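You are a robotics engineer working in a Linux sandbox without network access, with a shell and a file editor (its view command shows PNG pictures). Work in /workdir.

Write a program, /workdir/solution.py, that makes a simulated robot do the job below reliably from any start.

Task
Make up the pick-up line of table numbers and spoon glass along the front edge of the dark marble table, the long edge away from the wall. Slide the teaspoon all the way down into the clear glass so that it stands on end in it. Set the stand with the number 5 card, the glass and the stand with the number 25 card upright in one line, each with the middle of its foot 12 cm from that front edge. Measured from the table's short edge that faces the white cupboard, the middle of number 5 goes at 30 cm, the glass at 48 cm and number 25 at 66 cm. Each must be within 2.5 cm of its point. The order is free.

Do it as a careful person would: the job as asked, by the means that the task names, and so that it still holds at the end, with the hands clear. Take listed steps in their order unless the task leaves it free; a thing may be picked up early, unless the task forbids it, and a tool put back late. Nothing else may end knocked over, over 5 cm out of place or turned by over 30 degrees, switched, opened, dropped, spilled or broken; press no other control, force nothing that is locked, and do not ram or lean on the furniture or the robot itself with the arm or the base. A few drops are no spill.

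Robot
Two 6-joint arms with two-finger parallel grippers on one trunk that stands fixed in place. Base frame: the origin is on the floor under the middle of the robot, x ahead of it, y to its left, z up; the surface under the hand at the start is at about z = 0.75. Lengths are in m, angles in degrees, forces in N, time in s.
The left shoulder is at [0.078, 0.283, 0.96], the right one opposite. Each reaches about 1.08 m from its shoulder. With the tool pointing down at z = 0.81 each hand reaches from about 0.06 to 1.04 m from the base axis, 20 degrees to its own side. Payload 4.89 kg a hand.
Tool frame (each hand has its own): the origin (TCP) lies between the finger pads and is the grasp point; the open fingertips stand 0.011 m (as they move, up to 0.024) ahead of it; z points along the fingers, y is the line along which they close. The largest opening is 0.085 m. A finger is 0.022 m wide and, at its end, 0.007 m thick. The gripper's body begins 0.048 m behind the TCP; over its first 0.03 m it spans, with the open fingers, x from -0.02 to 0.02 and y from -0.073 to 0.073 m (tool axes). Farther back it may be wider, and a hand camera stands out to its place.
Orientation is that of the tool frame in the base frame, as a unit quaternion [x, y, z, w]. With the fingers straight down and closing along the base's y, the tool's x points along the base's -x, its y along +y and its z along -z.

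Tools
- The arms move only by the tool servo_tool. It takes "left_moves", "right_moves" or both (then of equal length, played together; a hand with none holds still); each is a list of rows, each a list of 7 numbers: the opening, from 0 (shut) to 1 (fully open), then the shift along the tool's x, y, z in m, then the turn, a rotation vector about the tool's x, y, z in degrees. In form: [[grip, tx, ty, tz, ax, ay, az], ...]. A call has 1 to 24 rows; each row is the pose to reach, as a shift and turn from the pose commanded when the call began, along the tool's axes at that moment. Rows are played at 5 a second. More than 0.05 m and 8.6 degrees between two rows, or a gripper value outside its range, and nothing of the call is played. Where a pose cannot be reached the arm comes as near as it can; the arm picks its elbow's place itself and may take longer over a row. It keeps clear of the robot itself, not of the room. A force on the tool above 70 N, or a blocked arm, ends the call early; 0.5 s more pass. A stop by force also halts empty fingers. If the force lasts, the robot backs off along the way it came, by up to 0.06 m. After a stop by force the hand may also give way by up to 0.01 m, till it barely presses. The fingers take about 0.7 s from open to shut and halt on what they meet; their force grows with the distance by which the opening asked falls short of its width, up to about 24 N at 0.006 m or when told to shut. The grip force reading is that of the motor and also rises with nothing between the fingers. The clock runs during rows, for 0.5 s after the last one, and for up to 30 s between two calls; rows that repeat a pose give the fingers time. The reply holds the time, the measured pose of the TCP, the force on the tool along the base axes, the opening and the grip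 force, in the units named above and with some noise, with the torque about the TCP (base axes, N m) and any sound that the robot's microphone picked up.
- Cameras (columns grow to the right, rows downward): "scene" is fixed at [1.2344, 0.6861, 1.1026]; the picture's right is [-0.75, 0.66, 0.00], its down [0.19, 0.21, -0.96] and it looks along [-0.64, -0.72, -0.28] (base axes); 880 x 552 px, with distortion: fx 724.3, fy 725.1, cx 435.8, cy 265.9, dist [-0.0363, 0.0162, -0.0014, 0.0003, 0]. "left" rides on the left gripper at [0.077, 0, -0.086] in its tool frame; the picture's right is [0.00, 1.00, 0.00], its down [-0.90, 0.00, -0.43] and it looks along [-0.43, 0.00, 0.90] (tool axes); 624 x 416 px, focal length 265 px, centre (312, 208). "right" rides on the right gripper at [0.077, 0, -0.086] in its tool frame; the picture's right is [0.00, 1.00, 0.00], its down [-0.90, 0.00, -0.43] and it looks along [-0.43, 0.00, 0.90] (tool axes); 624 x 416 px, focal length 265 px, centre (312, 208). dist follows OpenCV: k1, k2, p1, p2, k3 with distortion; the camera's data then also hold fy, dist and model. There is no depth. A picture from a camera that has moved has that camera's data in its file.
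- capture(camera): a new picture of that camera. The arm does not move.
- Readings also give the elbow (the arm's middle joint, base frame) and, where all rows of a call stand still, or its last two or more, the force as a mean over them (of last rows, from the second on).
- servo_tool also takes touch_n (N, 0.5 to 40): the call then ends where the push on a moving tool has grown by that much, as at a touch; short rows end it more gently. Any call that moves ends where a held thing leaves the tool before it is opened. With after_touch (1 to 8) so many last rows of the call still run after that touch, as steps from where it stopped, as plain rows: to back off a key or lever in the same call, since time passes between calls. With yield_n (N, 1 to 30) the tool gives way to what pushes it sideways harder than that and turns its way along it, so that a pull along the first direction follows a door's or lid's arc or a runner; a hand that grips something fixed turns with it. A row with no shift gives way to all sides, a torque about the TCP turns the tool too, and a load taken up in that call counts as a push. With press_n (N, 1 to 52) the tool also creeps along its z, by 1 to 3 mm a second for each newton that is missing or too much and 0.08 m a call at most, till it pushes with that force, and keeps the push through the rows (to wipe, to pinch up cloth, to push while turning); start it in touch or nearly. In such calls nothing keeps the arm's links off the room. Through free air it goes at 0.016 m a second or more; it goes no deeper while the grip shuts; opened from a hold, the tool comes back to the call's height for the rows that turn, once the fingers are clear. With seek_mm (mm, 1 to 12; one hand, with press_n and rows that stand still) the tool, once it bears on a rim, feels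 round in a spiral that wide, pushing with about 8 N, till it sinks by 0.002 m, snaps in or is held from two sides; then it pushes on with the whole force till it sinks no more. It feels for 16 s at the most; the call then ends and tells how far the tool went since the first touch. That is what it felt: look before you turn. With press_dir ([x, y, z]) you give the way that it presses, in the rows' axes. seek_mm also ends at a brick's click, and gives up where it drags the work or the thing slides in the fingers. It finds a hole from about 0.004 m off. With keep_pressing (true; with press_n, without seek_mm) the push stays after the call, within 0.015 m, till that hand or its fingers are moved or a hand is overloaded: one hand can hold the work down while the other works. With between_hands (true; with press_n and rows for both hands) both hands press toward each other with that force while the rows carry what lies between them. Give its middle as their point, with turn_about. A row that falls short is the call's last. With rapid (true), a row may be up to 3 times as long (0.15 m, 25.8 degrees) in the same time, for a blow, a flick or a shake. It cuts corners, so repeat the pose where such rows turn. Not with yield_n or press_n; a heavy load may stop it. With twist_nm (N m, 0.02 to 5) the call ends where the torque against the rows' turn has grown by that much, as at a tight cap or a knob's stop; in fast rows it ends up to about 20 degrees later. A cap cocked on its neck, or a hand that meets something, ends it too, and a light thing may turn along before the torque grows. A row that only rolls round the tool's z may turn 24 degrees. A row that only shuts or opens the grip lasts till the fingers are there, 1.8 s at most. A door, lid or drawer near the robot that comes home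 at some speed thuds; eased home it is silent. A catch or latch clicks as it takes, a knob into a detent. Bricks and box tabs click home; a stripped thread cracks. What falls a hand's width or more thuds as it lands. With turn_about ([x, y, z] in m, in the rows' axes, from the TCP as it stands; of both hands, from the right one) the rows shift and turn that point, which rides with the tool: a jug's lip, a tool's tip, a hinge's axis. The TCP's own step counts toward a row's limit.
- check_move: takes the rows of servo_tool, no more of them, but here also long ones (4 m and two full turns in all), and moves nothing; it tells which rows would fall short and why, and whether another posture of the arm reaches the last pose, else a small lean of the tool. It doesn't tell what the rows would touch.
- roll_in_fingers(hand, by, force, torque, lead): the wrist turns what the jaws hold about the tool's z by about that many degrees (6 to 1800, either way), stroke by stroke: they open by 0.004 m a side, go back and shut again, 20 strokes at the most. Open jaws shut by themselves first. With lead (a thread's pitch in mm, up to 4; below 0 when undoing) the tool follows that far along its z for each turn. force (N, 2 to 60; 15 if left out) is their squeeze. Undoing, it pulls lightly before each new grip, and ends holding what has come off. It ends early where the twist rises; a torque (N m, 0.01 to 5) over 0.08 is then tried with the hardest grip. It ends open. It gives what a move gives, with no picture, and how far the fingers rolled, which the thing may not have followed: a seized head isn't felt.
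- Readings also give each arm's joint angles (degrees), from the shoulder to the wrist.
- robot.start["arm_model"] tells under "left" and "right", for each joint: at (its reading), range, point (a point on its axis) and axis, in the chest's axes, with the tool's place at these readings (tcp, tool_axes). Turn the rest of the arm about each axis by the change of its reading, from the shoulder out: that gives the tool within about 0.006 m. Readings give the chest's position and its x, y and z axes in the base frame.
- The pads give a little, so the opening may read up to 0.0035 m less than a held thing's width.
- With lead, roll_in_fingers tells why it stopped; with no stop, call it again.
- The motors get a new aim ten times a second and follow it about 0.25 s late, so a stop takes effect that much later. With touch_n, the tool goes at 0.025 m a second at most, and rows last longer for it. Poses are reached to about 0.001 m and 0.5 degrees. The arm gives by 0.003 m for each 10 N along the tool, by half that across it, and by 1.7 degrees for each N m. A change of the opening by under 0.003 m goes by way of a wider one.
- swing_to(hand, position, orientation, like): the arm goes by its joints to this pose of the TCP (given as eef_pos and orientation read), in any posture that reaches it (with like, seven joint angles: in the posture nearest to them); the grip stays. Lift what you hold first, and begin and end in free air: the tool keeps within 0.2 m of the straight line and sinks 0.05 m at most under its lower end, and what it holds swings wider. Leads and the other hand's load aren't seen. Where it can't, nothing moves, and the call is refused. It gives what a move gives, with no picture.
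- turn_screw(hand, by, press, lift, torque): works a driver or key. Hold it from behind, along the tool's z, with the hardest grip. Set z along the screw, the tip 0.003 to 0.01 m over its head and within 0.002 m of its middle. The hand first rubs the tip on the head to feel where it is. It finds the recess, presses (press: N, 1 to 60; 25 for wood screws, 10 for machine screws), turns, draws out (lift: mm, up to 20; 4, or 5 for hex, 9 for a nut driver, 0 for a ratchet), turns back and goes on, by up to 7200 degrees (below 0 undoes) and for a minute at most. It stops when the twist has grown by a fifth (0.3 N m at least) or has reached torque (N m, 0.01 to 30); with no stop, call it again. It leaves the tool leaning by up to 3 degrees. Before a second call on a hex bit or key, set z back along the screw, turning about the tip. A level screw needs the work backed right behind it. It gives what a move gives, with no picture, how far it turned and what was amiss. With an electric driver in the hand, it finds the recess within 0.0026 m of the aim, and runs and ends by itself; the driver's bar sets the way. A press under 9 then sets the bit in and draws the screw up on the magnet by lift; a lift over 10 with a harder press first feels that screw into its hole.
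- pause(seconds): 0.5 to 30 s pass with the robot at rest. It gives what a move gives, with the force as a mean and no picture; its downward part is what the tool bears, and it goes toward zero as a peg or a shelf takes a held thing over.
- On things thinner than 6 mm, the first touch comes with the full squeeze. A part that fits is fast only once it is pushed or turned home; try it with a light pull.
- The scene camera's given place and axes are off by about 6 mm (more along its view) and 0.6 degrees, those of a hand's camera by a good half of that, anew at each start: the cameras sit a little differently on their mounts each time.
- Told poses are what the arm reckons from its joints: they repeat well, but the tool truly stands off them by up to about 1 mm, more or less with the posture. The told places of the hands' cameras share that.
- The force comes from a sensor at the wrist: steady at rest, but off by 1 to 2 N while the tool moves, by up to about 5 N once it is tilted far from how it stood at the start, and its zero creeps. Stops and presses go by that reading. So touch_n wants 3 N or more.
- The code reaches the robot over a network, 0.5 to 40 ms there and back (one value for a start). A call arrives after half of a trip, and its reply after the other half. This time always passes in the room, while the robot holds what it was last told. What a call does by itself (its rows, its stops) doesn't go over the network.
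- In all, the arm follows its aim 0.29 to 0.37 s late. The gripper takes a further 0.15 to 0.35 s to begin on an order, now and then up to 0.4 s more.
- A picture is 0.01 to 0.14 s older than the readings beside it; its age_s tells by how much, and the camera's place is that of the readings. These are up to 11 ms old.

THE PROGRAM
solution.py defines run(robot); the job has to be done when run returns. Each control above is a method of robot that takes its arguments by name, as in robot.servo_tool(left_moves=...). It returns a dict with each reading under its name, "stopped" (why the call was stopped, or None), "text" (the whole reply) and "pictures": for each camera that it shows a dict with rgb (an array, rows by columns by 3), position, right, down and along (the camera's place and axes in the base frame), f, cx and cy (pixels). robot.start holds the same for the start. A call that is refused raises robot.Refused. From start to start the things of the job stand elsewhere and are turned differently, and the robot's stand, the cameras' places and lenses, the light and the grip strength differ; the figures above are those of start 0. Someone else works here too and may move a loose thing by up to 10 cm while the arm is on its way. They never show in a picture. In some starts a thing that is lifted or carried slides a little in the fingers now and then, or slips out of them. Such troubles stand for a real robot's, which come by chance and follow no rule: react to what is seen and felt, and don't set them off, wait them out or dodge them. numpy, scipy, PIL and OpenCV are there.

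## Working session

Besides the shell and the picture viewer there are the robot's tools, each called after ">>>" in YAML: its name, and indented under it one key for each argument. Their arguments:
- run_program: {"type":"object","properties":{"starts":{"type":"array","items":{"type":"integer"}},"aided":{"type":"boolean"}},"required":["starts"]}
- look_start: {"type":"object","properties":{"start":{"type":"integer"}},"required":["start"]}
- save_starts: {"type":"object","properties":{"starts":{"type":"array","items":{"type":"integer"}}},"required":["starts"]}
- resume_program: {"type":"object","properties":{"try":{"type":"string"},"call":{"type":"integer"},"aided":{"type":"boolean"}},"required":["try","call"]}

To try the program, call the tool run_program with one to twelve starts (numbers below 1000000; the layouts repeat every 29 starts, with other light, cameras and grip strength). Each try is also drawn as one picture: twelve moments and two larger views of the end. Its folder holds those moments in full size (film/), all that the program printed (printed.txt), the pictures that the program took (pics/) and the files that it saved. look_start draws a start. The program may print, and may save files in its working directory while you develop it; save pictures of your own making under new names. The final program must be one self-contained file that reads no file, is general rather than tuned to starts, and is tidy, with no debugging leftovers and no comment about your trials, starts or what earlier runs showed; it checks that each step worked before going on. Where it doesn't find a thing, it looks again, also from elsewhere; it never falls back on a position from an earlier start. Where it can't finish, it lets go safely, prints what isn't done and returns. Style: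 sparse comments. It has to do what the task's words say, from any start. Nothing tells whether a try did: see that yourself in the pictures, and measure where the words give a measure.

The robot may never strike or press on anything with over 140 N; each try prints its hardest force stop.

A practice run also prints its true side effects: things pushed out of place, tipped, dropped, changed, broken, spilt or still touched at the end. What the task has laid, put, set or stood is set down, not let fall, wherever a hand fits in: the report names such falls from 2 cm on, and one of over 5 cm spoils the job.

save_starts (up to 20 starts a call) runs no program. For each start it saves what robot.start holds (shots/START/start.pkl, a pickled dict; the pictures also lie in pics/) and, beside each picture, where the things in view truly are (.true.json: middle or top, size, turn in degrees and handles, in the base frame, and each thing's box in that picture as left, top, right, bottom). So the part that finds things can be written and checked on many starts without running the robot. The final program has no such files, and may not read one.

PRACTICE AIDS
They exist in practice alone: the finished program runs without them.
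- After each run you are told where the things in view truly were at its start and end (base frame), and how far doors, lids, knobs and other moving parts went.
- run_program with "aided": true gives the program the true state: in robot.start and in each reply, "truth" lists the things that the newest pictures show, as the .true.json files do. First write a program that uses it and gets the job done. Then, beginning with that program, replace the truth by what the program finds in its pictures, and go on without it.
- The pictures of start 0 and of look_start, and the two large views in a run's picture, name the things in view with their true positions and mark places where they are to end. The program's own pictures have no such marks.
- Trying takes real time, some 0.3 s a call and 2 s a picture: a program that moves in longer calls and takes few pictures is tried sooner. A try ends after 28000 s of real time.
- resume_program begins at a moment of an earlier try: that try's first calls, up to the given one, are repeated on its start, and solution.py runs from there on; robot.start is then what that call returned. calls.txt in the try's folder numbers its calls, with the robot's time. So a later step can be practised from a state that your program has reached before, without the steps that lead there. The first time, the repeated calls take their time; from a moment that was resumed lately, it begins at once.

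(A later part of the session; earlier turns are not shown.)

```bash
cd /workdir; ls; wc -l parts/*.py; cat parts/a_head.py parts/b_view.py
```

```text
cache
collect1.py
collect2.py
dev.py
m1.png
m2.png
mont.py
mont2.py
parts
pics
runs
shots
solution.py
start0
summ.py
t1.py
t2.py
t3.py
t4.py
t5.py
t6.py
t7.py
t8.py
t9.py
z.png
zoom.py
   35 parts/a_head.py
  266 parts/b_view.py
  200 parts/c_find.py
  198 parts/d_plan.py
  699 total
"""Line up table number 5, the spoon glass and table number 25 along the table's front edge."""
import heapq
import itertools

import cv2
import numpy as np
from scipy import ndimage
from scipy.optimize import least_squares
from scipy.spatial.transform import Rotation

HANDS = ("right", "left")
SIDE = {"right": -1.0, "left": 1.0}
MAX_OPENING = 0.085
TABLE_Z = 0.75
TABLE_DEPTH, TABLE_LENGTH = 0.70, 1.20
LINE_DEPTH = 0.12
LINE_PLACES = {"5": 0.30, "glass": 0.48, "25": 0.66}

FOOT_R, FOOT_Z = 0.0352, TABLE_Z + 0.003
CARD_HALF, CARD_LOW, CARD_TOP = 0.035, TABLE_Z + 0.138, TABLE_Z + 0.21
RIM_R, RIM_Z, GLASS_FLOOR = 0.038, TABLE_Z + 0.091, TABLE_Z + 0.012
SPOON_HALF, SPOON_Z = 0.07, TABLE_Z + 0.008


def unit(angle):
    return np.array([np.cos(angle), np.sin(angle)])


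def wrap(angle):
    return (angle + np.pi) % (2 * np.pi) - np.pi


def at_height(xy, z):
    xy = np.asarray(xy, float)
    return np.concatenate([xy[..., :2], np.broadcast_to(z, xy.shape[:-1])[..., None]], -1)


# ---------------------------------------------------------------- pictures

def blur(image, sigma):
    return cv2.GaussianBlur(image, (0, 0), sigma)


def blur_within(image, valid, sigma):
    weight = valid.astype(np.float32)
    return blur(image * weight, sigma) / np.maximum(blur(weight, sigma), 1e-3)


def clear_of_fingers(shape, opening):
    half = [(0, 365), (25, 338), (60, 318), (105, 312), (140, 292), (160, 266), (198, 238), (222, 234),
            (234, 245), (234, 292), (212, 340), (212, 377), (245, 364)]
    rows, cols = shape
    outline = [(0, rows)] + half + [(cols - x, y) for x, y in half[::-1]] + [(cols, rows)]
    mask = np.ones(shape, np.float32)
    cv2.fillPoly(mask, [np.array(outline)], 0.0)
    if opening < MAX_OPENING - 0.004:
        mask[215:, 170:cols - 170] = 0
        mask[270:] = 0
    return mask


class Grid:
    """Square cells on a level plane; rows run along the base's x, columns along its y."""

    def __init__(self, low, high, step):
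        self.low, self.step = np.array(low, float), step
        self.shape = tuple(np.ceil((np.array(high) - self.low) / step).astype(int) + 1)
        self.xy = self.low + step * np.stack(np.indices(self.shape), -1)

    @classmethod
    def around(cls, xy, reach, step):
        return cls(np.asarray(xy)[:2] - reach, np.asarray(xy)[:2] + reach, step)

    def cell(self, xy):
        return (np.asarray(xy)[..., :2] - self.low) / self.step


class View:
    """One picture of a hand camera; `mount` is that camera's shared (shift, turn) correction."""

    def __init__(self, hand, picture, mount, tcp, tool_axes, opening):
        self.hand, self.mount, self.tcp, self.tool_axes = hand, mount, tcp, tool_axes
        self.rgb = np.log(np.asarray(picture["rgb"], np.float32) + 8)
        self.light = self.rgb.mean(2)
        self.told_at = np.array(picture["position"], float)
        self.told_axes = Rotation.from_matrix(np.array([picture[k] for k in ("right", "down", "along")]).T).as_matrix()
        self.f, self.centre = picture["f"], np.array([picture["cx"], picture["cy"]]) - 0.5
        self.mask = clear_of_fingers(self.light.shape, opening)
        self.field = self.plain = None

    def marble(self, table):
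        """Which pixels have the dark marble's tone (veins and thin things included)."""
        if self.plain is None:
            rgb = blur(self.rgb, 1.2)
            pixels = np.stack(np.indices(self.light.shape)[::-1], -1)[::4, ::4]
            top = table.covers(self.on_plane(pixels, TABLE_Z), 0.01) & (self.mask[::4, ::4] > 0.5)
            tones = rgb[::4, ::4][top] if top.sum() > 50 else rgb.reshape(-1, 3)
            tones = tones[tones.mean(1) < np.percentile(tones.mean(1), 25) + 0.45]
            off = rgb - np.median(tones, 0)
            tint = np.abs(off - off.mean(2, keepdims=True)).max(2)
            other = (off.mean(2) > 0.36) | (off.mean(2) < -0.8) | (tint > 0.13)
            other = cv2.morphologyEx(other.astype(np.uint8), cv2.MORPH_OPEN, np.ones((5, 5), np.uint8))
            self.plain = 1 - cv2.morphologyEx(other, cv2.MORPH_CLOSE, np.ones((7, 7), np.uint8)).astype(np.float32)
        return self.plain

    def edges(self):
        if self.field is None:
            field = edge_field(self.light, self.mask > 0.5, 0.9)
            self.field = blur(np.dstack([field.real, field.imag]), 0.7)
        return self.field

    def pose(self, mount=None):
        mount = self.mount if mount is None else mount
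        return self.told_at + self.told_axes @ mount[:3], self.told_axes @ Rotation.from_rotvec(mount[3:]).as_matrix()

    def project(self, points, mount=None):
        at, axes = self.pose(mount)
        local = (points - at) @ axes
        pixels = self.f * local[..., :2] / np.maximum(local[..., 2:], 1e-3) + self.centre
        return np.clip(pixels, -1e4, 1e4)

    def on_plane(self, pixels, z, mount=None):
        at, axes = self.pose(mount)
        rays = at_height((pixels - self.centre) / self.f, 1.0) @ axes.T
        return (at + rays * ((z - at[2]) / np.minimum(rays[..., 2:], -1e-3)))[..., :2]

    def sample(self, points, image=None):
        """Image values at a 2-d array of points, and which of them the camera sees."""
        pixels = self.project(points).astype(np.float32)
        image = self.light if image is None else image
        values = cv2.remap(image, pixels, None, cv2.INTER_LINEAR, borderMode=cv2.BORDER_REPLICATE)
        return values, cv2.remap(self.mask, pixels, None, cv2.INTER_LINEAR) > 0.99

    def flat(self, grid, z, image=None):
        return self.sample(at_height(grid.xy, z), image)

    def pixel_size(self, points):
        at, axes = self.pose()
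        offset = points - at
        return np.abs(offset @ axes[:, 2]) / self.f * np.sqrt(np.linalg.norm(offset, axis=-1) / np.abs(offset[..., 2]))


class Table:
    """The front corner by the cupboard, with u running into the table and v along its front edge."""

    def __init__(self, corner, angle):
        self.corner, self.angle = np.array(corner, float), angle
        self.axes = np.array([unit(angle), unit(angle + np.pi / 2)])

    def xy(self, u, v):
        return self.corner + np.stack(np.broadcast_arrays(u, v), -1) @ self.axes

    def uv(self, xy):
        return (np.asarray(xy)[..., :2] - self.corner) @ self.axes.T

    def covers(self, xy, margin=0.0):
        uv = self.uv(xy)
        return np.all((uv > margin) & (uv < np.array([TABLE_DEPTH, TABLE_LENGTH]) - margin), -1)

    def grid(self, step, margin=0.0):
        corners = self.xy(np.array([0, 0, 1, 1]) * TABLE_DEPTH, np.array([0, 1, 0, 1]) * TABLE_LENGTH)
        return Grid(corners.min(0) - margin, corners.max(0) + margin, step)


def edge_strength(views, origin, angle, across, along, width):
    """How much darker it gets along `angle`, for each offset in `across` and each place in `along`."""
    points = origin + across[:, None, None] * unit(angle) + along[None, :, None] * unit(angle + np.pi / 2)
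    n = max(1, int(round(width / (across[1] - across[0]))))
    kernel = np.r_[np.ones(n), 0, -np.ones(n)][:, None].astype(np.float32) / n
    total, count = 0.0, 0.0
    for view in views:
        light, seen = view.sample(at_height(points, TABLE_Z))
        seen = ndimage.minimum_filter1d(seen, 2 * n + 1, axis=0, mode="constant")
        total = total + np.clip(cv2.filter2D(light, -1, kernel), -0.2, 0.9) * seen
        count = count + seen
    return total / np.maximum(count, 1)


def fit_edge(views, origin, angle, along):
    """Offset and turn of the light-to-dark edge that runs near a given line."""
    across = np.arange(-0.026, 0.0261, 0.001)
    strength = ndimage.uniform_filter1d(edge_strength(views, origin, angle, across, along, 0.003), 3, axis=1)
    good = strength.max(0) > 0.15
    if good.sum() < 0.4 * len(along):
        return None
    offsets, places = across[strength.argmax(0)][good], along[good]
    fit = least_squares(lambda p: p[0] + p[1] * places - offsets, [np.median(offsets), 0.0], loss="cauchy", f_scale=0.001)
    if np.mean(np.abs(fit.fun) < 0.003) < 0.6:
        return None
    return fit.x[0], -np.arctan(fit.x[1])


def find_table(views):
    across, along = np.arange(0.15, 0.9, 0.003), np.arange(-0.6, 0.6, 0.01)
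    best = (0.0,)
    for angle in np.radians(np.arange(-15, 15.1, 0.75)):
        score = np.minimum(edge_strength(views, np.zeros(2), angle, across, along, 0.009), 0.4).mean(1)
        best = max(best, (score.max(), angle, across[score.argmax()]))
    if best[0] < 0.12:
        return None
    angle, on_edge = best[1], best[2] * unit(best[1])
    across = np.arange(-0.95, 0.1, 0.003)
    side = edge_strength(views, on_edge, angle + np.pi / 2, across, -np.arange(0.008, 0.12, 0.004), 0.009)
    front = np.minimum(edge_strength(views, on_edge, angle, np.arange(-7, 8) * 0.003, across, 0.009)[5:10].max(0), 0.4)
    begins = np.convolve(front, np.r_[np.ones(30), 0, -np.ones(30)] / 30, "same")
    score = np.minimum(side, 0.4).mean(1) + 0.5 * begins
    if score.max() < 0.2:
        return None
    return Table(on_edge + across[score.argmax()] * unit(angle + np.pi / 2), angle)


def refine_table(views, table):
    # Only from above the top does its outline hide the frame beneath it.
    views = [v for v in views if np.all(table.uv(v.told_at) > 0.005)]
    if not views:
        return None
    front = fit_edge(views, table.corner, table.angle, np.arange(0.03, 0.95, 0.005))
    if front is None:
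        return None
    table = Table(table.xy(front[0], 0.0), table.angle + front[1])
    side = fit_edge(views, table.corner, table.angle + np.pi / 2, -np.arange(0.01, 0.22, 0.003))
    if side is None:
        return None
    return Table(table.xy(0.0, side[0] + np.tan(side[1]) * LINE_DEPTH), table.angle)


def finger_marks(views):
    """The inner edges of the open fingertips, and the picture columns in which they show."""
    view, light = views[0], np.median([v.light for v in views], 0)
    offsets = np.arange(-20, 20.1, 0.25)
    marks, columns = [], []
    for side in (-1, 1):
        edge = np.array([[x, side * MAX_OPENING / 2, 0.011] for x in np.linspace(-0.003, 0.007, 11)])
        edge = view.tcp + edge @ view.tool_axes.T
        pixels = view.project(edge)
        profile = ndimage.map_coordinates(light, np.broadcast_arrays(pixels[:, 1:], pixels[:, :1] + offsets), order=1)
        slope = -side * ndimage.gaussian_filter1d(profile.mean(0), 4, order=1)
        marks.append(edge[5])
        columns.append(pixels[5, 0] + offsets[slope.argmax()])
    return view, np.array(marks), np.array(columns)


def calibrate(views, table, mounts):
    """Correct the cameras' mounts so that the marble's pattern falls on the same place in all views."""
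    grid, half, search = table.grid(0.0015), 16, 9
    on_table = table.covers(grid.xy, 0.004)
    maps = []
    for view in views:
        light, seen = view.flat(grid, TABLE_Z)
        seen &= on_table & (view.pixel_size(at_height(grid.xy, TABLE_Z)) < 0.0026)
        if seen.any():
            seen &= ~ndimage.maximum_filter(np.abs(blur(light, 3) - np.median(light[seen])) > 0.45, 7)
        pattern = blur_within(light, seen, 1.2) - blur_within(light, seen, 5)
        maps.append((pattern, ndimage.minimum_filter(seen, 2 * (half + search // 2) + 1, mode="constant")))
    pairs = []
    for a, b in itertools.combinations(range(len(views)), 2):
        both = maps[a][1] & maps[b][1]
        edge = half + search
        cells = np.argwhere(both[edge:-edge:30, edge:-edge:30]) * 30 + edge
        found = []
        for i, j in cells:
            match = cv2.matchTemplate(maps[b][0][i - edge:i + edge + 1, j - edge:j + edge + 1],
                                      maps[a][0][i - half:i + half + 1, j - half:j + half + 1], cv2.TM_CCOEFF_NORMED)
            peak = np.unravel_index(match.argmax(), match.shape)
            if match[peak] > 0.7 and 0 < min(peak) and max(peak) < 2 * search:
                found.append((grid.xy[i, j], grid.xy[i, j] + (fine_peak(match, peak) - search) * grid.step))
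        if found:
            found = at_height(np.array(found), TABLE_Z)
            pairs.append((views[a], views[a].project(found[:, 0]), views[b], views[b].project(found[:, 1])))
    if sum(len(p[1]) for p in pairs) < 40:
        return False
    spread = np.tile([0.0025, 0.0025, 0.0045] + [0.005] * 3, 2)

    def misfit(x, fingers):
        trial = dict(zip(HANDS, (x * spread).reshape(2, 6)))
        gaps = [(a.on_plane(pa, TABLE_Z, trial[a.hand]) - b.on_plane(pb, TABLE_Z, trial[b.hand])).ravel() / 0.0012
                for a, pa, b, pb in pairs]
        gaps += [(v.project(marks, trial[v.hand])[:, 0] - columns) / 0.15 for v, marks, columns in fingers]
        return np.concatenate([soften(np.concatenate(gaps[:len(pairs)]))] + gaps[len(pairs):] + [x])

    x = np.concatenate([mounts[h] for h in HANDS]) / spread
    for with_fingers in (False, True):
        fingers = [finger_marks([v for v in views if v.hand == h]) for h in HANDS] if with_fingers else []
        fingers = [(v, marks, cols) for v, marks, cols in fingers if np.abs(v.project(marks)[:, 0] - cols).max() < 9]
        x = least_squares(misfit, x, args=(fingers,)).x
        for hand, mount in zip(HANDS, (x * spread).reshape(2, 6)):
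            mounts[hand][:] = mount
    return True


def soften(errors):
    return errors / (1 + (2 * errors) ** 2) ** 0.25


def fine_peak(score, peak):
    cell = np.array(peak, float)
    for axis, step in enumerate(np.eye(2, dtype=int)):
        if 0 < peak[axis] < score.shape[axis] - 1:
            before, here, after = (score[tuple(np.array(peak) + k * step)] for k in (-1, 0, 1))
            cell[axis] += np.clip(0.5 * (before - after) / min(before - 2 * here + after, -1e-9), -0.5, 0.5)
    return cell
```

```bash
cd /workdir; cat parts/c_find.py parts/d_plan.py
```

```text
# ---------------------------------------------------------------- finding the things

def ellipse(centre, a, b, count):
    t = np.linspace(0, 2 * np.pi, count, endpoint=False)
    return np.c_[centre + a * np.cos(t), b * np.sin(t)], np.c_[-a * np.sin(t), b * np.cos(t)]


def spoon_outline():
    s = np.linspace(-0.066, 0.021, 26)
    half = np.interp(s, [-0.066, -0.04, -0.01, 0.02], [0.0052, 0.0049, 0.0032, 0.0024])
    bowl, bowl_way = ellipse(0.047, 0.0225, 0.0145, 36)
    xy = np.r_[np.c_[s, half], np.c_[s, -half], [[-0.0700, 0], [-0.0695, 0.002], [-0.0695, -0.002]], bowl]
    way = np.r_[np.tile([1.0, 0], (52, 1)), [[0, 1], [0.4, 1], [-0.4, 1]], bowl_way]
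    z = np.interp(xy[:, 0], [-0.07, -0.05, 0, 0.022, 0.03, 0.07], [0.003, 0.003, 0.009, 0.013, 0.011, 0.008])
    return at_height(xy, TABLE_Z + z), way


def ring_outline(radius, z):
    xy, way = ellipse(0.0, radius, radius, 72)
    return at_height(xy, z), way


OUTLINES = {"stand": ring_outline(FOOT_R, FOOT_Z), "glass": ring_outline(RIM_R, RIM_Z), "spoon": spoon_outline()}


def edge_field(light, seen, sigma):
    """Gradient directions as doubled angles, so that light and dark lines count alike."""
    rows, cols = np.gradient(blur(light, sigma))
    slope = rows + 1j * cols
    power = np.abs(slope) ** 2
    return (slope ** 2 / (power + 4 * np.median(power[seen]) + 1e-9)).astype(np.complex64)


def sharpness(view, points):
    return np.minimum(1.0, 0.0011 / view.pixel_size(points)) ** 2


def outline_scores(views, kind, grid):
    """For each cell the best match of the outline, and the turn at which it is best."""
    points, way = OUTLINES[kind]
    z = points[:, 2].mean()
    field, weight = np.zeros(grid.shape, np.complex64), np.zeros(grid.shape)
    for view in views:
        light, seen = view.flat(grid, z)
        seen = ndimage.minimum_filter(seen, 5)
        if seen.sum() > 200:
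            w = seen * sharpness(view, at_height(grid.xy, z))
            field += w * edge_field(light, seen, 0.8)
            weight += w
    field /= weight + 0.12
    planes = [blur(part.astype(np.float32), 0.6) for part in (field.real, field.imag)]
    reach = int(np.ceil(0.075 / grid.step))
    turns = np.radians(np.arange(0, 360, 5)) if kind == "spoon" else np.zeros(1)
    scores = []
    for turn in turns:
        cells = np.rint(turned(points[:, :2], turn) / grid.step).astype(int) + reach
        normal = 2 * (np.arctan2(way[:, 1], way[:, 0]) + turn + np.pi / 2)
        score = 0.0
        for plane, part in zip(planes, (np.cos(normal), np.sin(normal))):
            kernel = np.zeros((2 * reach + 1,) * 2, np.float32)
            np.add.at(kernel, tuple(cells.T), part / len(points))
            score = score + cv2.filter2D(plane, -1, kernel, borderType=cv2.BORDER_CONSTANT)
        scores.append(score)
    return np.max(scores, 0), turns[np.argmax(scores, 0)]


def turned(xy, angle):
    c, s = np.cos(angle), np.sin(angle)
    return np.stack([c * xy[..., 0] - s * xy[..., 1], s * xy[..., 0] + c * xy[..., 1]], -1)


def outline_match(views, points, ways):
    """Mean agreement of picture edges with outlines given as (candidate, point, xyz) arrays."""
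    total, weight = 0.0, 0.0
    for view in views:
        field, seen = view.sample(points, view.edges())
        step = view.project(points + 1e-3 * ways) - view.project(points)
        normal = 2 * np.arctan2(step[..., 1], -step[..., 0])
        w = seen * sharpness(view, points)
        total = total + w * (field[..., 0] * np.cos(normal) + field[..., 1] * np.sin(normal))
        weight = weight + w
    return total / (weight + 0.12)


def polish(views, kind, xy, turn):
    points, way = OUTLINES[kind]
    way = way / np.linalg.norm(way, axis=1, keepdims=True)
    pose = np.r_[xy, turn]
    moves = np.array(list(itertools.product(range(-2, 3), range(-2, 3), range(-2, 3) if kind == "spoon" else [0])))
    for size in (0.0012, 0.0005, 0.0002):
        poses = pose + moves * size * np.array([1, 1, 25])
        outline = at_height(turned(points[None, :, :2], poses[:, 2:]) + poses[:, None, :2], points[:, 2])
        match = outline_match(views, outline, at_height(turned(way[None], poses[:, 2:]), 0.0))
        best = match.mean(1).argmax()
        pose = poses[best]
    return pose, match[best]


def judge(views, table, kind, xy, turn):
    """Fit an outline near a first guess; gives its score, place and turn."""
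    pose, match = polish(views, kind, xy, turn)
    xy, turn, score = pose[:2], pose[2], match.mean()
    if kind == "spoon":
        beside = np.array([[s, side * (0.026 if s > 0.02 else 0.015)] for s in np.linspace(-0.07, 0.07, 12) for side in (-1, 1)])
        share = marble_share(views, table, at_height(xy + turned(beside, turn), TABLE_Z)).mean()
        score = (score + min(match[:52].mean(), match[55:].mean())) / 2 * (0.3 + 0.7 * share)
    else:
        radius = 0.048 if kind == "stand" else 0.025
        score *= 0.5 + 0.5 * marble_share(views, table, at_height(xy + ellipse(0.0, radius, radius, 24)[0], TABLE_Z)).mean()
    return score, xy, turn


def search(views, table, kind, grid, count=6):
    """The best separate matches on the grid, best first."""
    score, turn = outline_scores(views, kind, grid)
    score[~table.covers(grid.xy, 0.005)] = 0
    peaks = np.argwhere((score == ndimage.maximum_filter(score, int(0.02 / grid.step))) & (score > 0.04))
    peaks = sorted(map(tuple, peaks), key=lambda cell: -score[cell])[:count]
    found = []
    for match in sorted((judge(views, table, kind, grid.xy[cell], turn[cell]) for cell in peaks), key=lambda m: -m[0]):
        if all(np.linalg.norm(match[1] - other[1]) > 0.05 for other in found):
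            found.append(match)
    return found


def marble_share(views, table, points):
    """For each point, the share of the views that show marble there (1 where none can tell)."""
    points = points.reshape(1, -1, 3)
    plain, count = 0.0, 0.0
    for view in views:
        value, seen = view.sample(points, view.marble(table))
        seen &= table.covers(view.on_plane(view.project(points), TABLE_Z), 0.003)
        plain, count = plain + value * seen, count + seen
    return ((plain + 0.01) / (count + 0.01))[0]


def card_outline(xy, turns, shifts):
    t = np.linspace(-0.9, 0.9, 16) * CARD_HALF
    middle, rim = (CARD_LOW + CARD_TOP) / 2, np.full(16, CARD_HALF)
    across, up = np.r_[t, t, rim, -rim], middle + np.r_[rim, -rim, t, t]
    level = np.repeat([1.0, 0.0], 32)
    along = unit(turns).T[:, None]
    points = at_height(xy + shifts[:, None] + across[:, None] * along, up)
    return points, at_height(level[:, None] * along, 1 - level)


def find_card(views, xy):
    """The direction of the card's width, its offset from the foot, and how well it shows."""
    near = np.array(list(itertools.product((-0.002, 0, 0.002), repeat=2)))
    turns = np.radians(np.arange(0, 180, 2.0))
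    turns, shifts = np.repeat(turns, len(near)), np.tile(near, (len(turns), 1))
    score = outline_match(views, *card_outline(xy, turns, shifts)).mean(1)
    best = score.argmax()
    return turns[best], shifts[best], score[best]


def ink_shape(view, xy, turn):
    """Log of the ink's width over its height: one tall digit is below 0, two low ones are above."""
    across, up = np.meshgrid(np.arange(-0.027, 0.0271, 0.0005), np.arange(CARD_LOW + 0.018, CARD_TOP - 0.006, 0.0005))
    light, seen = view.sample(at_height(xy + across[..., None] * unit(turn), up))
    dark = np.percentile(light, 70) - light
    if seen.mean() < 0.97 or dark.max() < 0.4:
        return None
    ink = np.clip(dark / np.percentile(dark, 99) - 0.3, 0, 0.4)
    spread = np.cov(across.ravel(), up.ravel(), aweights=ink.ravel())
    return 0.5 * np.log(spread[0, 0] / spread[1, 1])


def clutter_heights(views, table, grid, ignore):
    """Height of whatever else stands on the table, carved from the views that show marble behind it."""
    def open_share(z):
        free, count = np.zeros(grid.shape), np.zeros(grid.shape)
        points = at_height(grid.xy, z)
        for view in views:
            plain, seen = view.sample(points, view.marble(table))
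            seen &= table.covers(view.on_plane(view.project(points), TABLE_Z), 0.003)
            free += seen * (plain > 0.5)
            count += seen
        return np.where(count > 0, free / np.maximum(count, 1), np.nan), count

    ground, looks = open_share(TABLE_Z + 0.002)
    taken = ground <= 0.5
    for xy, radius in ignore:
        taken &= np.linalg.norm(grid.xy - xy, axis=-1) > radius
    taken = ndimage.binary_fill_holes(ndimage.binary_closing(ndimage.binary_opening(taken), iterations=2))
    blobs, number = ndimage.label(taken)
    levels = np.arange(0.02, 0.29, 0.02)
    solid = np.logical_and.accumulate([~(open_share(TABLE_Z + h)[0] > 0.3) for h in levels])
    heights = np.zeros(grid.shape)
    for index in range(1, number + 1):
        blob = blobs == index
        inside, outside = (ndimage.distance_transform_edt(m) * grid.step for m in (blob, ~blob))
        rims = [ground[(gap > 0.007) & (gap < 0.016) & np.isfinite(ground)] for gap in (inside, outside)]
        # The outline of something flat falls on the same place from every side.
        flat = min(map(len, rims)) > 10 and looks[blob].mean() > 3 and rims[1].mean() - rims[0].mean() > 0.83
        if not flat and np.sum(ground[blob] < 0.3) > 8:
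            heights[ndimage.binary_dilation(blob)] = 0.03 + 0.02 * np.percentile(solid.sum(0)[blob], 80)
    return heights


# ---------------------------------------------------------------- reach and clearance
# A tool pose is (x, y, z, yaw, tilt): the fingers lean by `tilt` from straight down toward `yaw`
# and close along a level line.

UP = np.array([0.0, 0.0, 1.0, 0.0, 0.0])
POSE_SCALE = np.array([1.0, 1.0, 1.0, 0.2, 0.25])
FINGERTIPS = 4


def tool_axes(poses):
    yaw, tilt = poses[..., 3], poses[..., 4]
    c, s, ct, st = np.cos(yaw), np.sin(yaw), np.cos(tilt), np.sin(tilt)
    return np.stack([np.stack([-c * ct, -s * ct, -st], -1), np.stack([-s, c, 0 * c], -1),
                     np.stack([c * st, s * st, -ct], -1)], -1)


def to_tool(pose, points):
    return (points - pose[:3]) @ tool_axes(pose)


def from_tool(poses, points):
    return poses[..., None, :3] + points @ np.swapaxes(tool_axes(poses), -1, -2)


def fingertip_reach(opening):
    return np.interp(opening, [0.0, 0.02, 0.04, 0.06, 0.075, MAX_OPENING], [0.0245, 0.024, 0.0225, 0.019, 0.015, 0.011])


def hand_spheres(opening):
    """Rows of x, y, z and radius in the tool frame, the fingertips first."""
    y, tip = opening / 2, fingertip_reach(opening)
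    pair = [(y + 0.005, tip - 0.008, 0.012), (y + 0.007, tip - 0.025, 0.013), (y + 0.016, tip - 0.045, 0.02),
            (0.04 + y / 3, -0.058, 0.021), (0.053, -0.085, 0.021), (0.02, -0.07, 0.025)]
    rows = [(0.0, side * y, z, r) for y, z, r in pair for side in (-1, 1)]
    rows += [(0, 0, -0.12, 0.042), (0, 0, -0.16, 0.042), (0, 0, -0.2, 0.044), (0, 0, -0.242, 0.052), (0, 0, -0.275, 0.048),
             (0.08, 0, -0.098, 0.023), (0.052, 0, -0.115, 0.012), (-0.041, 0, -0.096, 0.022), (-0.041, 0, -0.114, 0.022)]
    return np.array(rows)


class Linkage:
    """Where an arm's links lie for given tool poses, with the elbow up."""

    def __init__(self, start, hand):
        model = start["arm_model"][hand]
        point, across = np.array(model["point"]), np.array(model["axis"][1])
        in_plane = point - np.outer(point @ across, across)
        centre = point[5] + np.array(model["axis"][5]) * ((point[6] - point[5]) @ model["axis"][5])
        self.base = np.array(start["chest position"]) + point[0]
        self.upper, self.fore = (np.linalg.norm(in_plane[b] - in_plane[a]) for a, b in ((1, 3), (3, 4)))
        self.offset = (centre - point[0]) @ across
        self.wrist, self.tool = np.linalg.norm(centre - point[5]), np.linalg.norm(centre - model["tcp"])

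    def solve(self, poses):
        """Shoulder, elbow (both sides), forearm's end, wrist (two points), and the ease: above 0 in reach."""
        axes = tool_axes(poses)
        centre = poses[:, :3] - self.tool * axes[..., 2]
        away = centre - self.base
        radius = np.hypot(away[:, 0], away[:, 1])
        heading = np.arctan2(away[:, 1], away[:, 0]) - np.arcsin(np.clip(self.offset / radius, -1, 1))
        ahead, across = at_height(unit(heading).T, 0.0), at_height(unit(heading + np.pi / 2).T, 0.0)
        link = np.cross(axes[..., 2], across)
        bend = np.linalg.norm(link, axis=1)
        link /= bend[:, None] + 1e-9
        wrist = centre - self.wrist * link
        out, up = np.sum((wrist - self.base) * ahead, 1), wrist[:, 2] - self.base[2]
        span = np.hypot(out, up)
        rise = np.arctan2(up, out) + np.arccos(np.clip((self.upper ** 2 + span ** 2 - self.fore ** 2) / (2 * self.upper * span), -1, 1))
        elbow = self.base + self.upper * (np.cos(rise)[:, None] * ahead + np.sin(rise)[:, None] * UP[:3])
        roll = np.arctan2(np.sum(link * axes[..., 1], 1), -np.sum(link * axes[..., 0], 1))
        ease = np.min([(self.upper + self.fore - 0.006 - span) / 0.04, (span - 0.24) / 0.08, (radius - 0.24) / 0.08,
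                       (np.radians(168) - np.abs(roll)) / 0.35, (bend - 0.42) / 0.2,
                       (np.pi - 0.5 - np.abs(poses[:, 3] - heading) + 0.5) / 0.1], 0)
        side = self.offset * across
        return (self.base + side, elbow + side, elbow, wrist - side, wrist, centre), ease

    def spheres(self, poses, opening):
        (_, outer, elbow, end, wrist, centre), ease = self.solve(poses)
        links = [(centre, wrist, 0.5, 0.045), (centre, wrist, 1.0, 0.052), (centre, wrist, 1.3, 0.048),
                 (wrist, end, 0.5, 0.045), (wrist, end, 1.0, 0.052), (wrist, end, 1.25, 0.048),
                 (end, elbow, 0.2, 0.05), (end, elbow, 0.45, 0.05), (end, elbow, 0.7, 0.055), (elbow, outer, 0.5, 0.11)]
        hand = hand_spheres(opening)
        points = np.concatenate([from_tool(poses, hand[:, :3]), np.stack([a + (b - a) * t for a, b, t, _ in links], 1)], 1)
        return points, np.r_[hand[:, 3], [link[3] for link in links]], ease


def prism(xy, low, high, radius=0.0, half=(0.0, 0.0), turn=0.0):
    return xy[0], xy[1], low, high, radius, half[0], half[1], turn


def prism_distance(points, shape):
    x, y, low, high, radius, half_a, half_b, turn = map(np.float32, shape)
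    a, b = points[..., 0] - x, points[..., 1] - y
    if half_a or half_b:
        a, b = a * np.cos(turn) + b * np.sin(turn), b * np.cos(turn) - a * np.sin(turn)
        a, b = np.maximum(np.abs(a) - half_a, 0), np.maximum(np.abs(b) - half_b, 0)
    level, upright = np.sqrt(a * a + b * b) - radius, np.maximum(low - points[..., 2], points[..., 2] - high)
    return np.sqrt(np.maximum(level, 0) ** 2 + np.maximum(upright, 0) ** 2) + np.minimum(np.maximum(level, upright), 0)


class Room:
    """What does not move: the table, the clutter on it, unseen space beyond it and the robot's frame."""

    def __init__(self, table, grid, heights, bases):
        self.table, self.grid = table, grid
        self.top = prism(table.xy(TABLE_DEPTH / 2, TABLE_LENGTH / 2), 0.0, TABLE_Z, 0.01,
                         (TABLE_DEPTH / 2, TABLE_LENGTH / 2), table.angle)
        x = bases[0][0]
        self.shapes = [prism((x, 0.0), 0.0, 0.81, 0.02, (0.09, 0.53)), prism((0.0, 0.0), 0.0, 2.0, 0.06)]
        self.shapes += [prism(base, 0.0, base[2] + 0.07, 0.08) for base in bases]
        self.shapes += [prism(table.xy(u, v), 0.0, 2.0, 0.2, half, table.angle) for u, v, half in (
            (TABLE_DEPTH + 0.21, 0.6, (0.0, 1.5)), (1.0, -0.38, (0.7, 0.0)), (0.6, TABLE_LENGTH + 0.45, (1.0, 0.0)))]
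        solid = np.arange(0.0, 0.45, grid.step) < heights[..., None]
        self.clutter = np.full(solid.shape, 1.0, np.float32)
        if solid.any():
            self.clutter[:] = (ndimage.distance_transform_edt(~solid) - ndimage.distance_transform_edt(solid)) * grid.step

    def distance(self, points):
        cell = np.concatenate([self.grid.cell(points), (points[..., 2:] - TABLE_Z) / self.grid.step], -1)
        cell = np.clip(np.rint(cell).astype(int), 0, np.array(self.clutter.shape) - 1)
        distance = self.clutter[cell[..., 0], cell[..., 1], cell[..., 2]]
        for shape in self.shapes:
            distance = np.minimum(distance, prism_distance(points, shape))
        return distance


class Space:
    """Ease and clearance of one arm, with a given opening and load, among given shapes."""

    def __init__(self, linkage, room, shapes, opening=MAX_OPENING, load=None):
        self.linkage, self.room, self.shapes, self.opening, self.load = linkage, room, shapes, opening, load

    def measure(self, poses):
        flat = poses.reshape(-1, 5)
        points, radii, ease = self.linkage.spheres(flat, self.opening)
        above = (prism_distance(points[:, FINGERTIPS:], self.room.top) - radii[FINGERTIPS:]).min(1)
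        if self.load is not None:
            points, radii = np.concatenate([points, from_tool(flat, self.load[:, :3])], 1), np.r_[radii, self.load[:, 3]]
        points = points.astype(np.float32)
        distance = self.room.distance(points)
        for shape in self.shapes:
            distance = np.minimum(distance, prism_distance(points, shape))
        clear = np.minimum((distance - radii).min(1), above + 0.01)
        return ease.reshape(poses.shape[:-1]), clear.reshape(poses.shape[:-1])

    def strain(self, poses, want=0.04):
        """A cost for each pose, and whether it may be used at all."""
        ease, clear = self.measure(poses)
        cost = 0.3 * np.maximum(1 - ease, 0) ** 2 + np.maximum(1 - clear / want, 0) ** 2
        return cost + 20 * np.maximum(-ease, 0) + 400 * np.maximum(0.006 - clear, 0), (ease > 0) & (clear > 0.002)

    def route(self, start, end, want=0.05, climb=0.0):
        """Corner poses of a clear way and its cost, or None; `climb` is the cost of height above both ends."""
        floor = min(start[2], end[2])
        ends = self.measure(np.array([start, end]))
        need_ease, need_clear = min(0.0, ends[0].min() - 0.02), min(0.008, ends[1].min() - 0.002)
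        line = along_path(np.array([start, end]), 60)
        if self.strain(line, min(want, max(ends[1].min() - 0.002, 0.012)))[0].max() <= max(self.strain(line[[0, -1]], 0.012)[0].max(), 0.1):
            return np.array([start, end]), path_length(line) + self.strain(line, want)[0].mean()

        def costs(corners, count):
            poses = np.array([along_path(c, count) for c in corners])
            strain = self.strain(poses, want)[0]
            height = np.maximum(poses[..., 2] - max(start[2], end[2]), 0)
            return path_length(corners) + strain.mean(1) + 0.3 * strain.max(1) + climb * (height.mean(1) + height.max(1))

        random = np.random.default_rng(0)
        for attempt in range(3):
            shares = np.sort(random.uniform(-0.1, 1.1, (150, 2 + attempt)).clip(0, 1), 1)
            shares[::3, 0], shares[::3, -1] = 0.0, 1.0
            vias = start + shares[..., None] * (end - start)
            vias += random.normal(size=vias.shape) * random.uniform(0, 1, (150, 1, 1)) * [0.16, 0.16, 0.03, 0.5, 0.0]
            vias[::3, :, 2] = random.uniform(max(start[2], end[2]), 1.14, (50, 1))
            for size in (0.06, 0.04, 0.03, 0.02, 0.012, 0.008, 0.0):
                vias[..., 2] = vias[..., 2].clip(floor, 1.2)
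                corners = np.concatenate([np.broadcast_to(start, (len(vias), 1, 5)), vias, np.broadcast_to(end, (len(vias), 1, 5))], 1)
                cost = costs(corners, 40 if size else 110)
                best = np.argsort(cost)[:8]
                changed = np.repeat(vias[best], 8 if size > 0.01 else 1, 0)
                change = random.normal(size=changed.shape) * (random.uniform(size=changed.shape) < 0.5) * size * [1, 1, 0.7, 4, 0]
                vias = np.concatenate([vias[best], changed + change])
            for index in best:
                ease, clear = self.measure(along_path(corners[index], 200))
                if ease.min() >= need_ease and clear.min() >= need_clear:
                    return corners[index], cost[index]
        return None


def path_length(corners):
    return np.linalg.norm(np.diff(corners, axis=-2) * POSE_SCALE, axis=-1).sum(-1)


def along_path(corners, shares):
    """Poses at given shares of the way (or at so many even steps)."""
    shares = np.linspace(0, 1, shares) if np.isscalar(shares) else shares
    gone = np.r_[0, np.cumsum(np.linalg.norm(np.diff(corners, axis=0) * POSE_SCALE, axis=1) + 1e-9)]
    return np.stack([np.interp(shares * gone[-1], gone, column) for column in corners.T], 1)
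```

```bash
cd /workdir; cat collect2.py dev.py summ.py; nproc; free -g
```

```text
import numpy as np, pickle, time
from scipy.spatial.transform import Rotation as Rot, Slerp

def tool_rot(yaw, tilt):
    return Rot.from_euler('z', yaw, degrees=True) * Rot.from_euler('y', 180 - tilt, degrees=True)

class Bot:
    def __init__(s, robot):
        s.r = robot; s.last = robot.start
        s.pose = {h: (np.array(s.last[h+'_eef_pos']), Rot.from_quat(s.last[h+'_orientation'])) for h in ('left','right')}
        s.grip = {'left':1.0,'right':1.0}
    def move(s, **goals):
        n = 1
        for h,(p,R) in goals.items():
            p0,R0 = s.pose[h]
            n = max(n, int(np.ceil(max(np.linalg.norm(p-p0)/0.04, np.degrees((R0.inv()*R).magnitude())/7))))
        paths = {}
        for h,(p,R) in goals.items():
            p0,R0 = s.pose[h]; rv=(R0.inv()*R).as_rotvec()
            paths[h] = [(p0+(p-p0)*t, R0*Rot.from_rotvec(rv*t)) for t in np.arange(1,n+1)/n]
        for i in range(0,n,23):
            a={}
            for h in goals:
                p0,R0=s.pose[h]
                seg=paths[h][i:i+23]; seg=seg+[seg[-1]]
                a[h+'_moves']=[[s.grip[h],*map(float,R0.inv().apply(p-p0)),*map(float,(R0.inv()*R).as_rotvec(degrees=True))] for p,R in seg]
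                s.pose[h]=seg[-1]
            t=time.time(); s.last=s.r.servo_tool(**a)
        return s.last


def run(robot):
    b=Bot(robot); data=[]
    T=[t for t in robot.start['truth'] if t['name']=='dark marble table'][0]['top']
    fx=T[0]-0.351; ey=T[1]-0.602
    b.move(**{h:(b.pose[h][0]*[1,1,0]+[0,0,1.10],b.pose[h][1]) for h in b.pose})
    def shoot():
        for h in ('right','left'):
            r=robot.capture(camera=h); p=r['pictures'][h]; p['hand']=h; p['truth']=r['truth']
            p['tcp']=b.last[h+'_eef_pos']; p['quat']=b.last[h+'_orientation']; p['joints']=b.last[h+'_joint angles']; data.append(p)
    b.move(left=(np.array([0.56,0.25,1.12]),tool_rot(0,-15)),right=(np.array([0.56,-0.35,1.12]),tool_rot(0,-15)))
    shoot()
    for (ur,vr,yr,tr),(ul,vl,yl,tl) in [((0.11,0.13,0,-8),(0.11,0.70,0,-8)),((0.11,0.42,0,-8),(0.11,1.0,0,-8)),((0.27,0.46,-50,0),(0.27,1.0,-60,0)),((0.31,0.36,10,10),(0.31,0.84,-10,10)),((0.27,0.13,60,0),(0.27,0.66,50,0))]:
        r=b.move(left=(np.array([min(fx+ul,0.83),ey+vl,1.07]),tool_rot(yl,tl)),right=(np.array([min(fx+ur,0.82),ey+vr,1.07]),tool_rot(yr,tr)))
        if 'reach' in r['text']: print('short',r['text'])
        shoot()
    pickle.dump(dict(views=data,start=robot.start),open('data.pkl','wb'))
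import pickle,glob,numpy as np,cv2,json,time,sys
for f in sorted(glob.glob('/workdir/parts/*.py')): exec(compile(open(f).read(),f,'exec'))
def load(run):
    d=pickle.load(open(run+'/data.pkl','rb'))
    th={}
    for src in [d['start']['truth']]+[v['truth'] for v in d['views']]:
        for t in src:
            c=t.get('centre',t.get('top'))
            n=t['name']
            if n=='table number': n+='R' if c[1]<0 else 'L'
            th[n]=t
    d['truth']=th
    d['mounts']={h:np.zeros(6) for h in HANDS}
    d['V']=[View(v['hand'],v,d['mounts'][v['hand']],np.array(v['tcp']),Rotation.from_quat(v['quat']).as_matrix(),v.get('opening',0.085)) for v in d['views']]
    return d
key=lambda s:int(s.split('start')[1])
RUNS4=sorted(glob.glob('/workdir/runs/004_*'),key=key)
RUNS5=sorted(glob.glob('/workdir/runs/005_*'),key=key)
def prep(run):
    import os
    d=load(run)
    c=run.replace('/runs/','/cache/')+'.pkl'
    if os.path.exists(c):
        m,co,an=pickle.load(open(c,'rb'))
        for h in HANDS: d['mounts'][h][:]=m[h]
        d['table']=Table(co,an)
    else:
        t=find_table(d['V'][:2]); calibrate(d['V'],t,d['mounts']); t=refine_table(d['V'],t); d['table']=t
        os.makedirs('/workdir/cache',exist_ok=True); pickle.dump((d['mounts'],t.corner,t.angle),open(c,'wb'))
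    return d
np.set_printoptions(precision=1,suppress=True,linewidth=200)
import json,pickle,sys,glob
for s in range(40):
    st=pickle.load(open(f'shots/{s}/start.pkl','rb'))
    th={}
    seen=set()
    out=[]
    for c in ['scene','right','left']:
        for t in json.load(open(f'shots/{s}/pics/000_{c}.true.json'))['things']:
            k=(t['name'],tuple(t.get('centre',t.get('top'))))
            if k in seen: continue
            seen.add(k); out.append(t)
    print('==',s,st['left_eef_pos'],st['right_eef_pos'],st['pictures']['scene']['position'],st['pictures']['scene']['along'],st['pictures']['scene']['f'],st['pictures']['left']['f'],st['chest position'])
    for t in out:
        if t['name']=='glass':continue
        print('   ',t['name'],t.get('centre',t.get('top')),t.get('size'),t.get('yaw'),t.get('handles',''))
2
               total        used        free      shared  buff/cache   available
Mem:               3           0           3           0           0           3
Swap:              0           0           0
```

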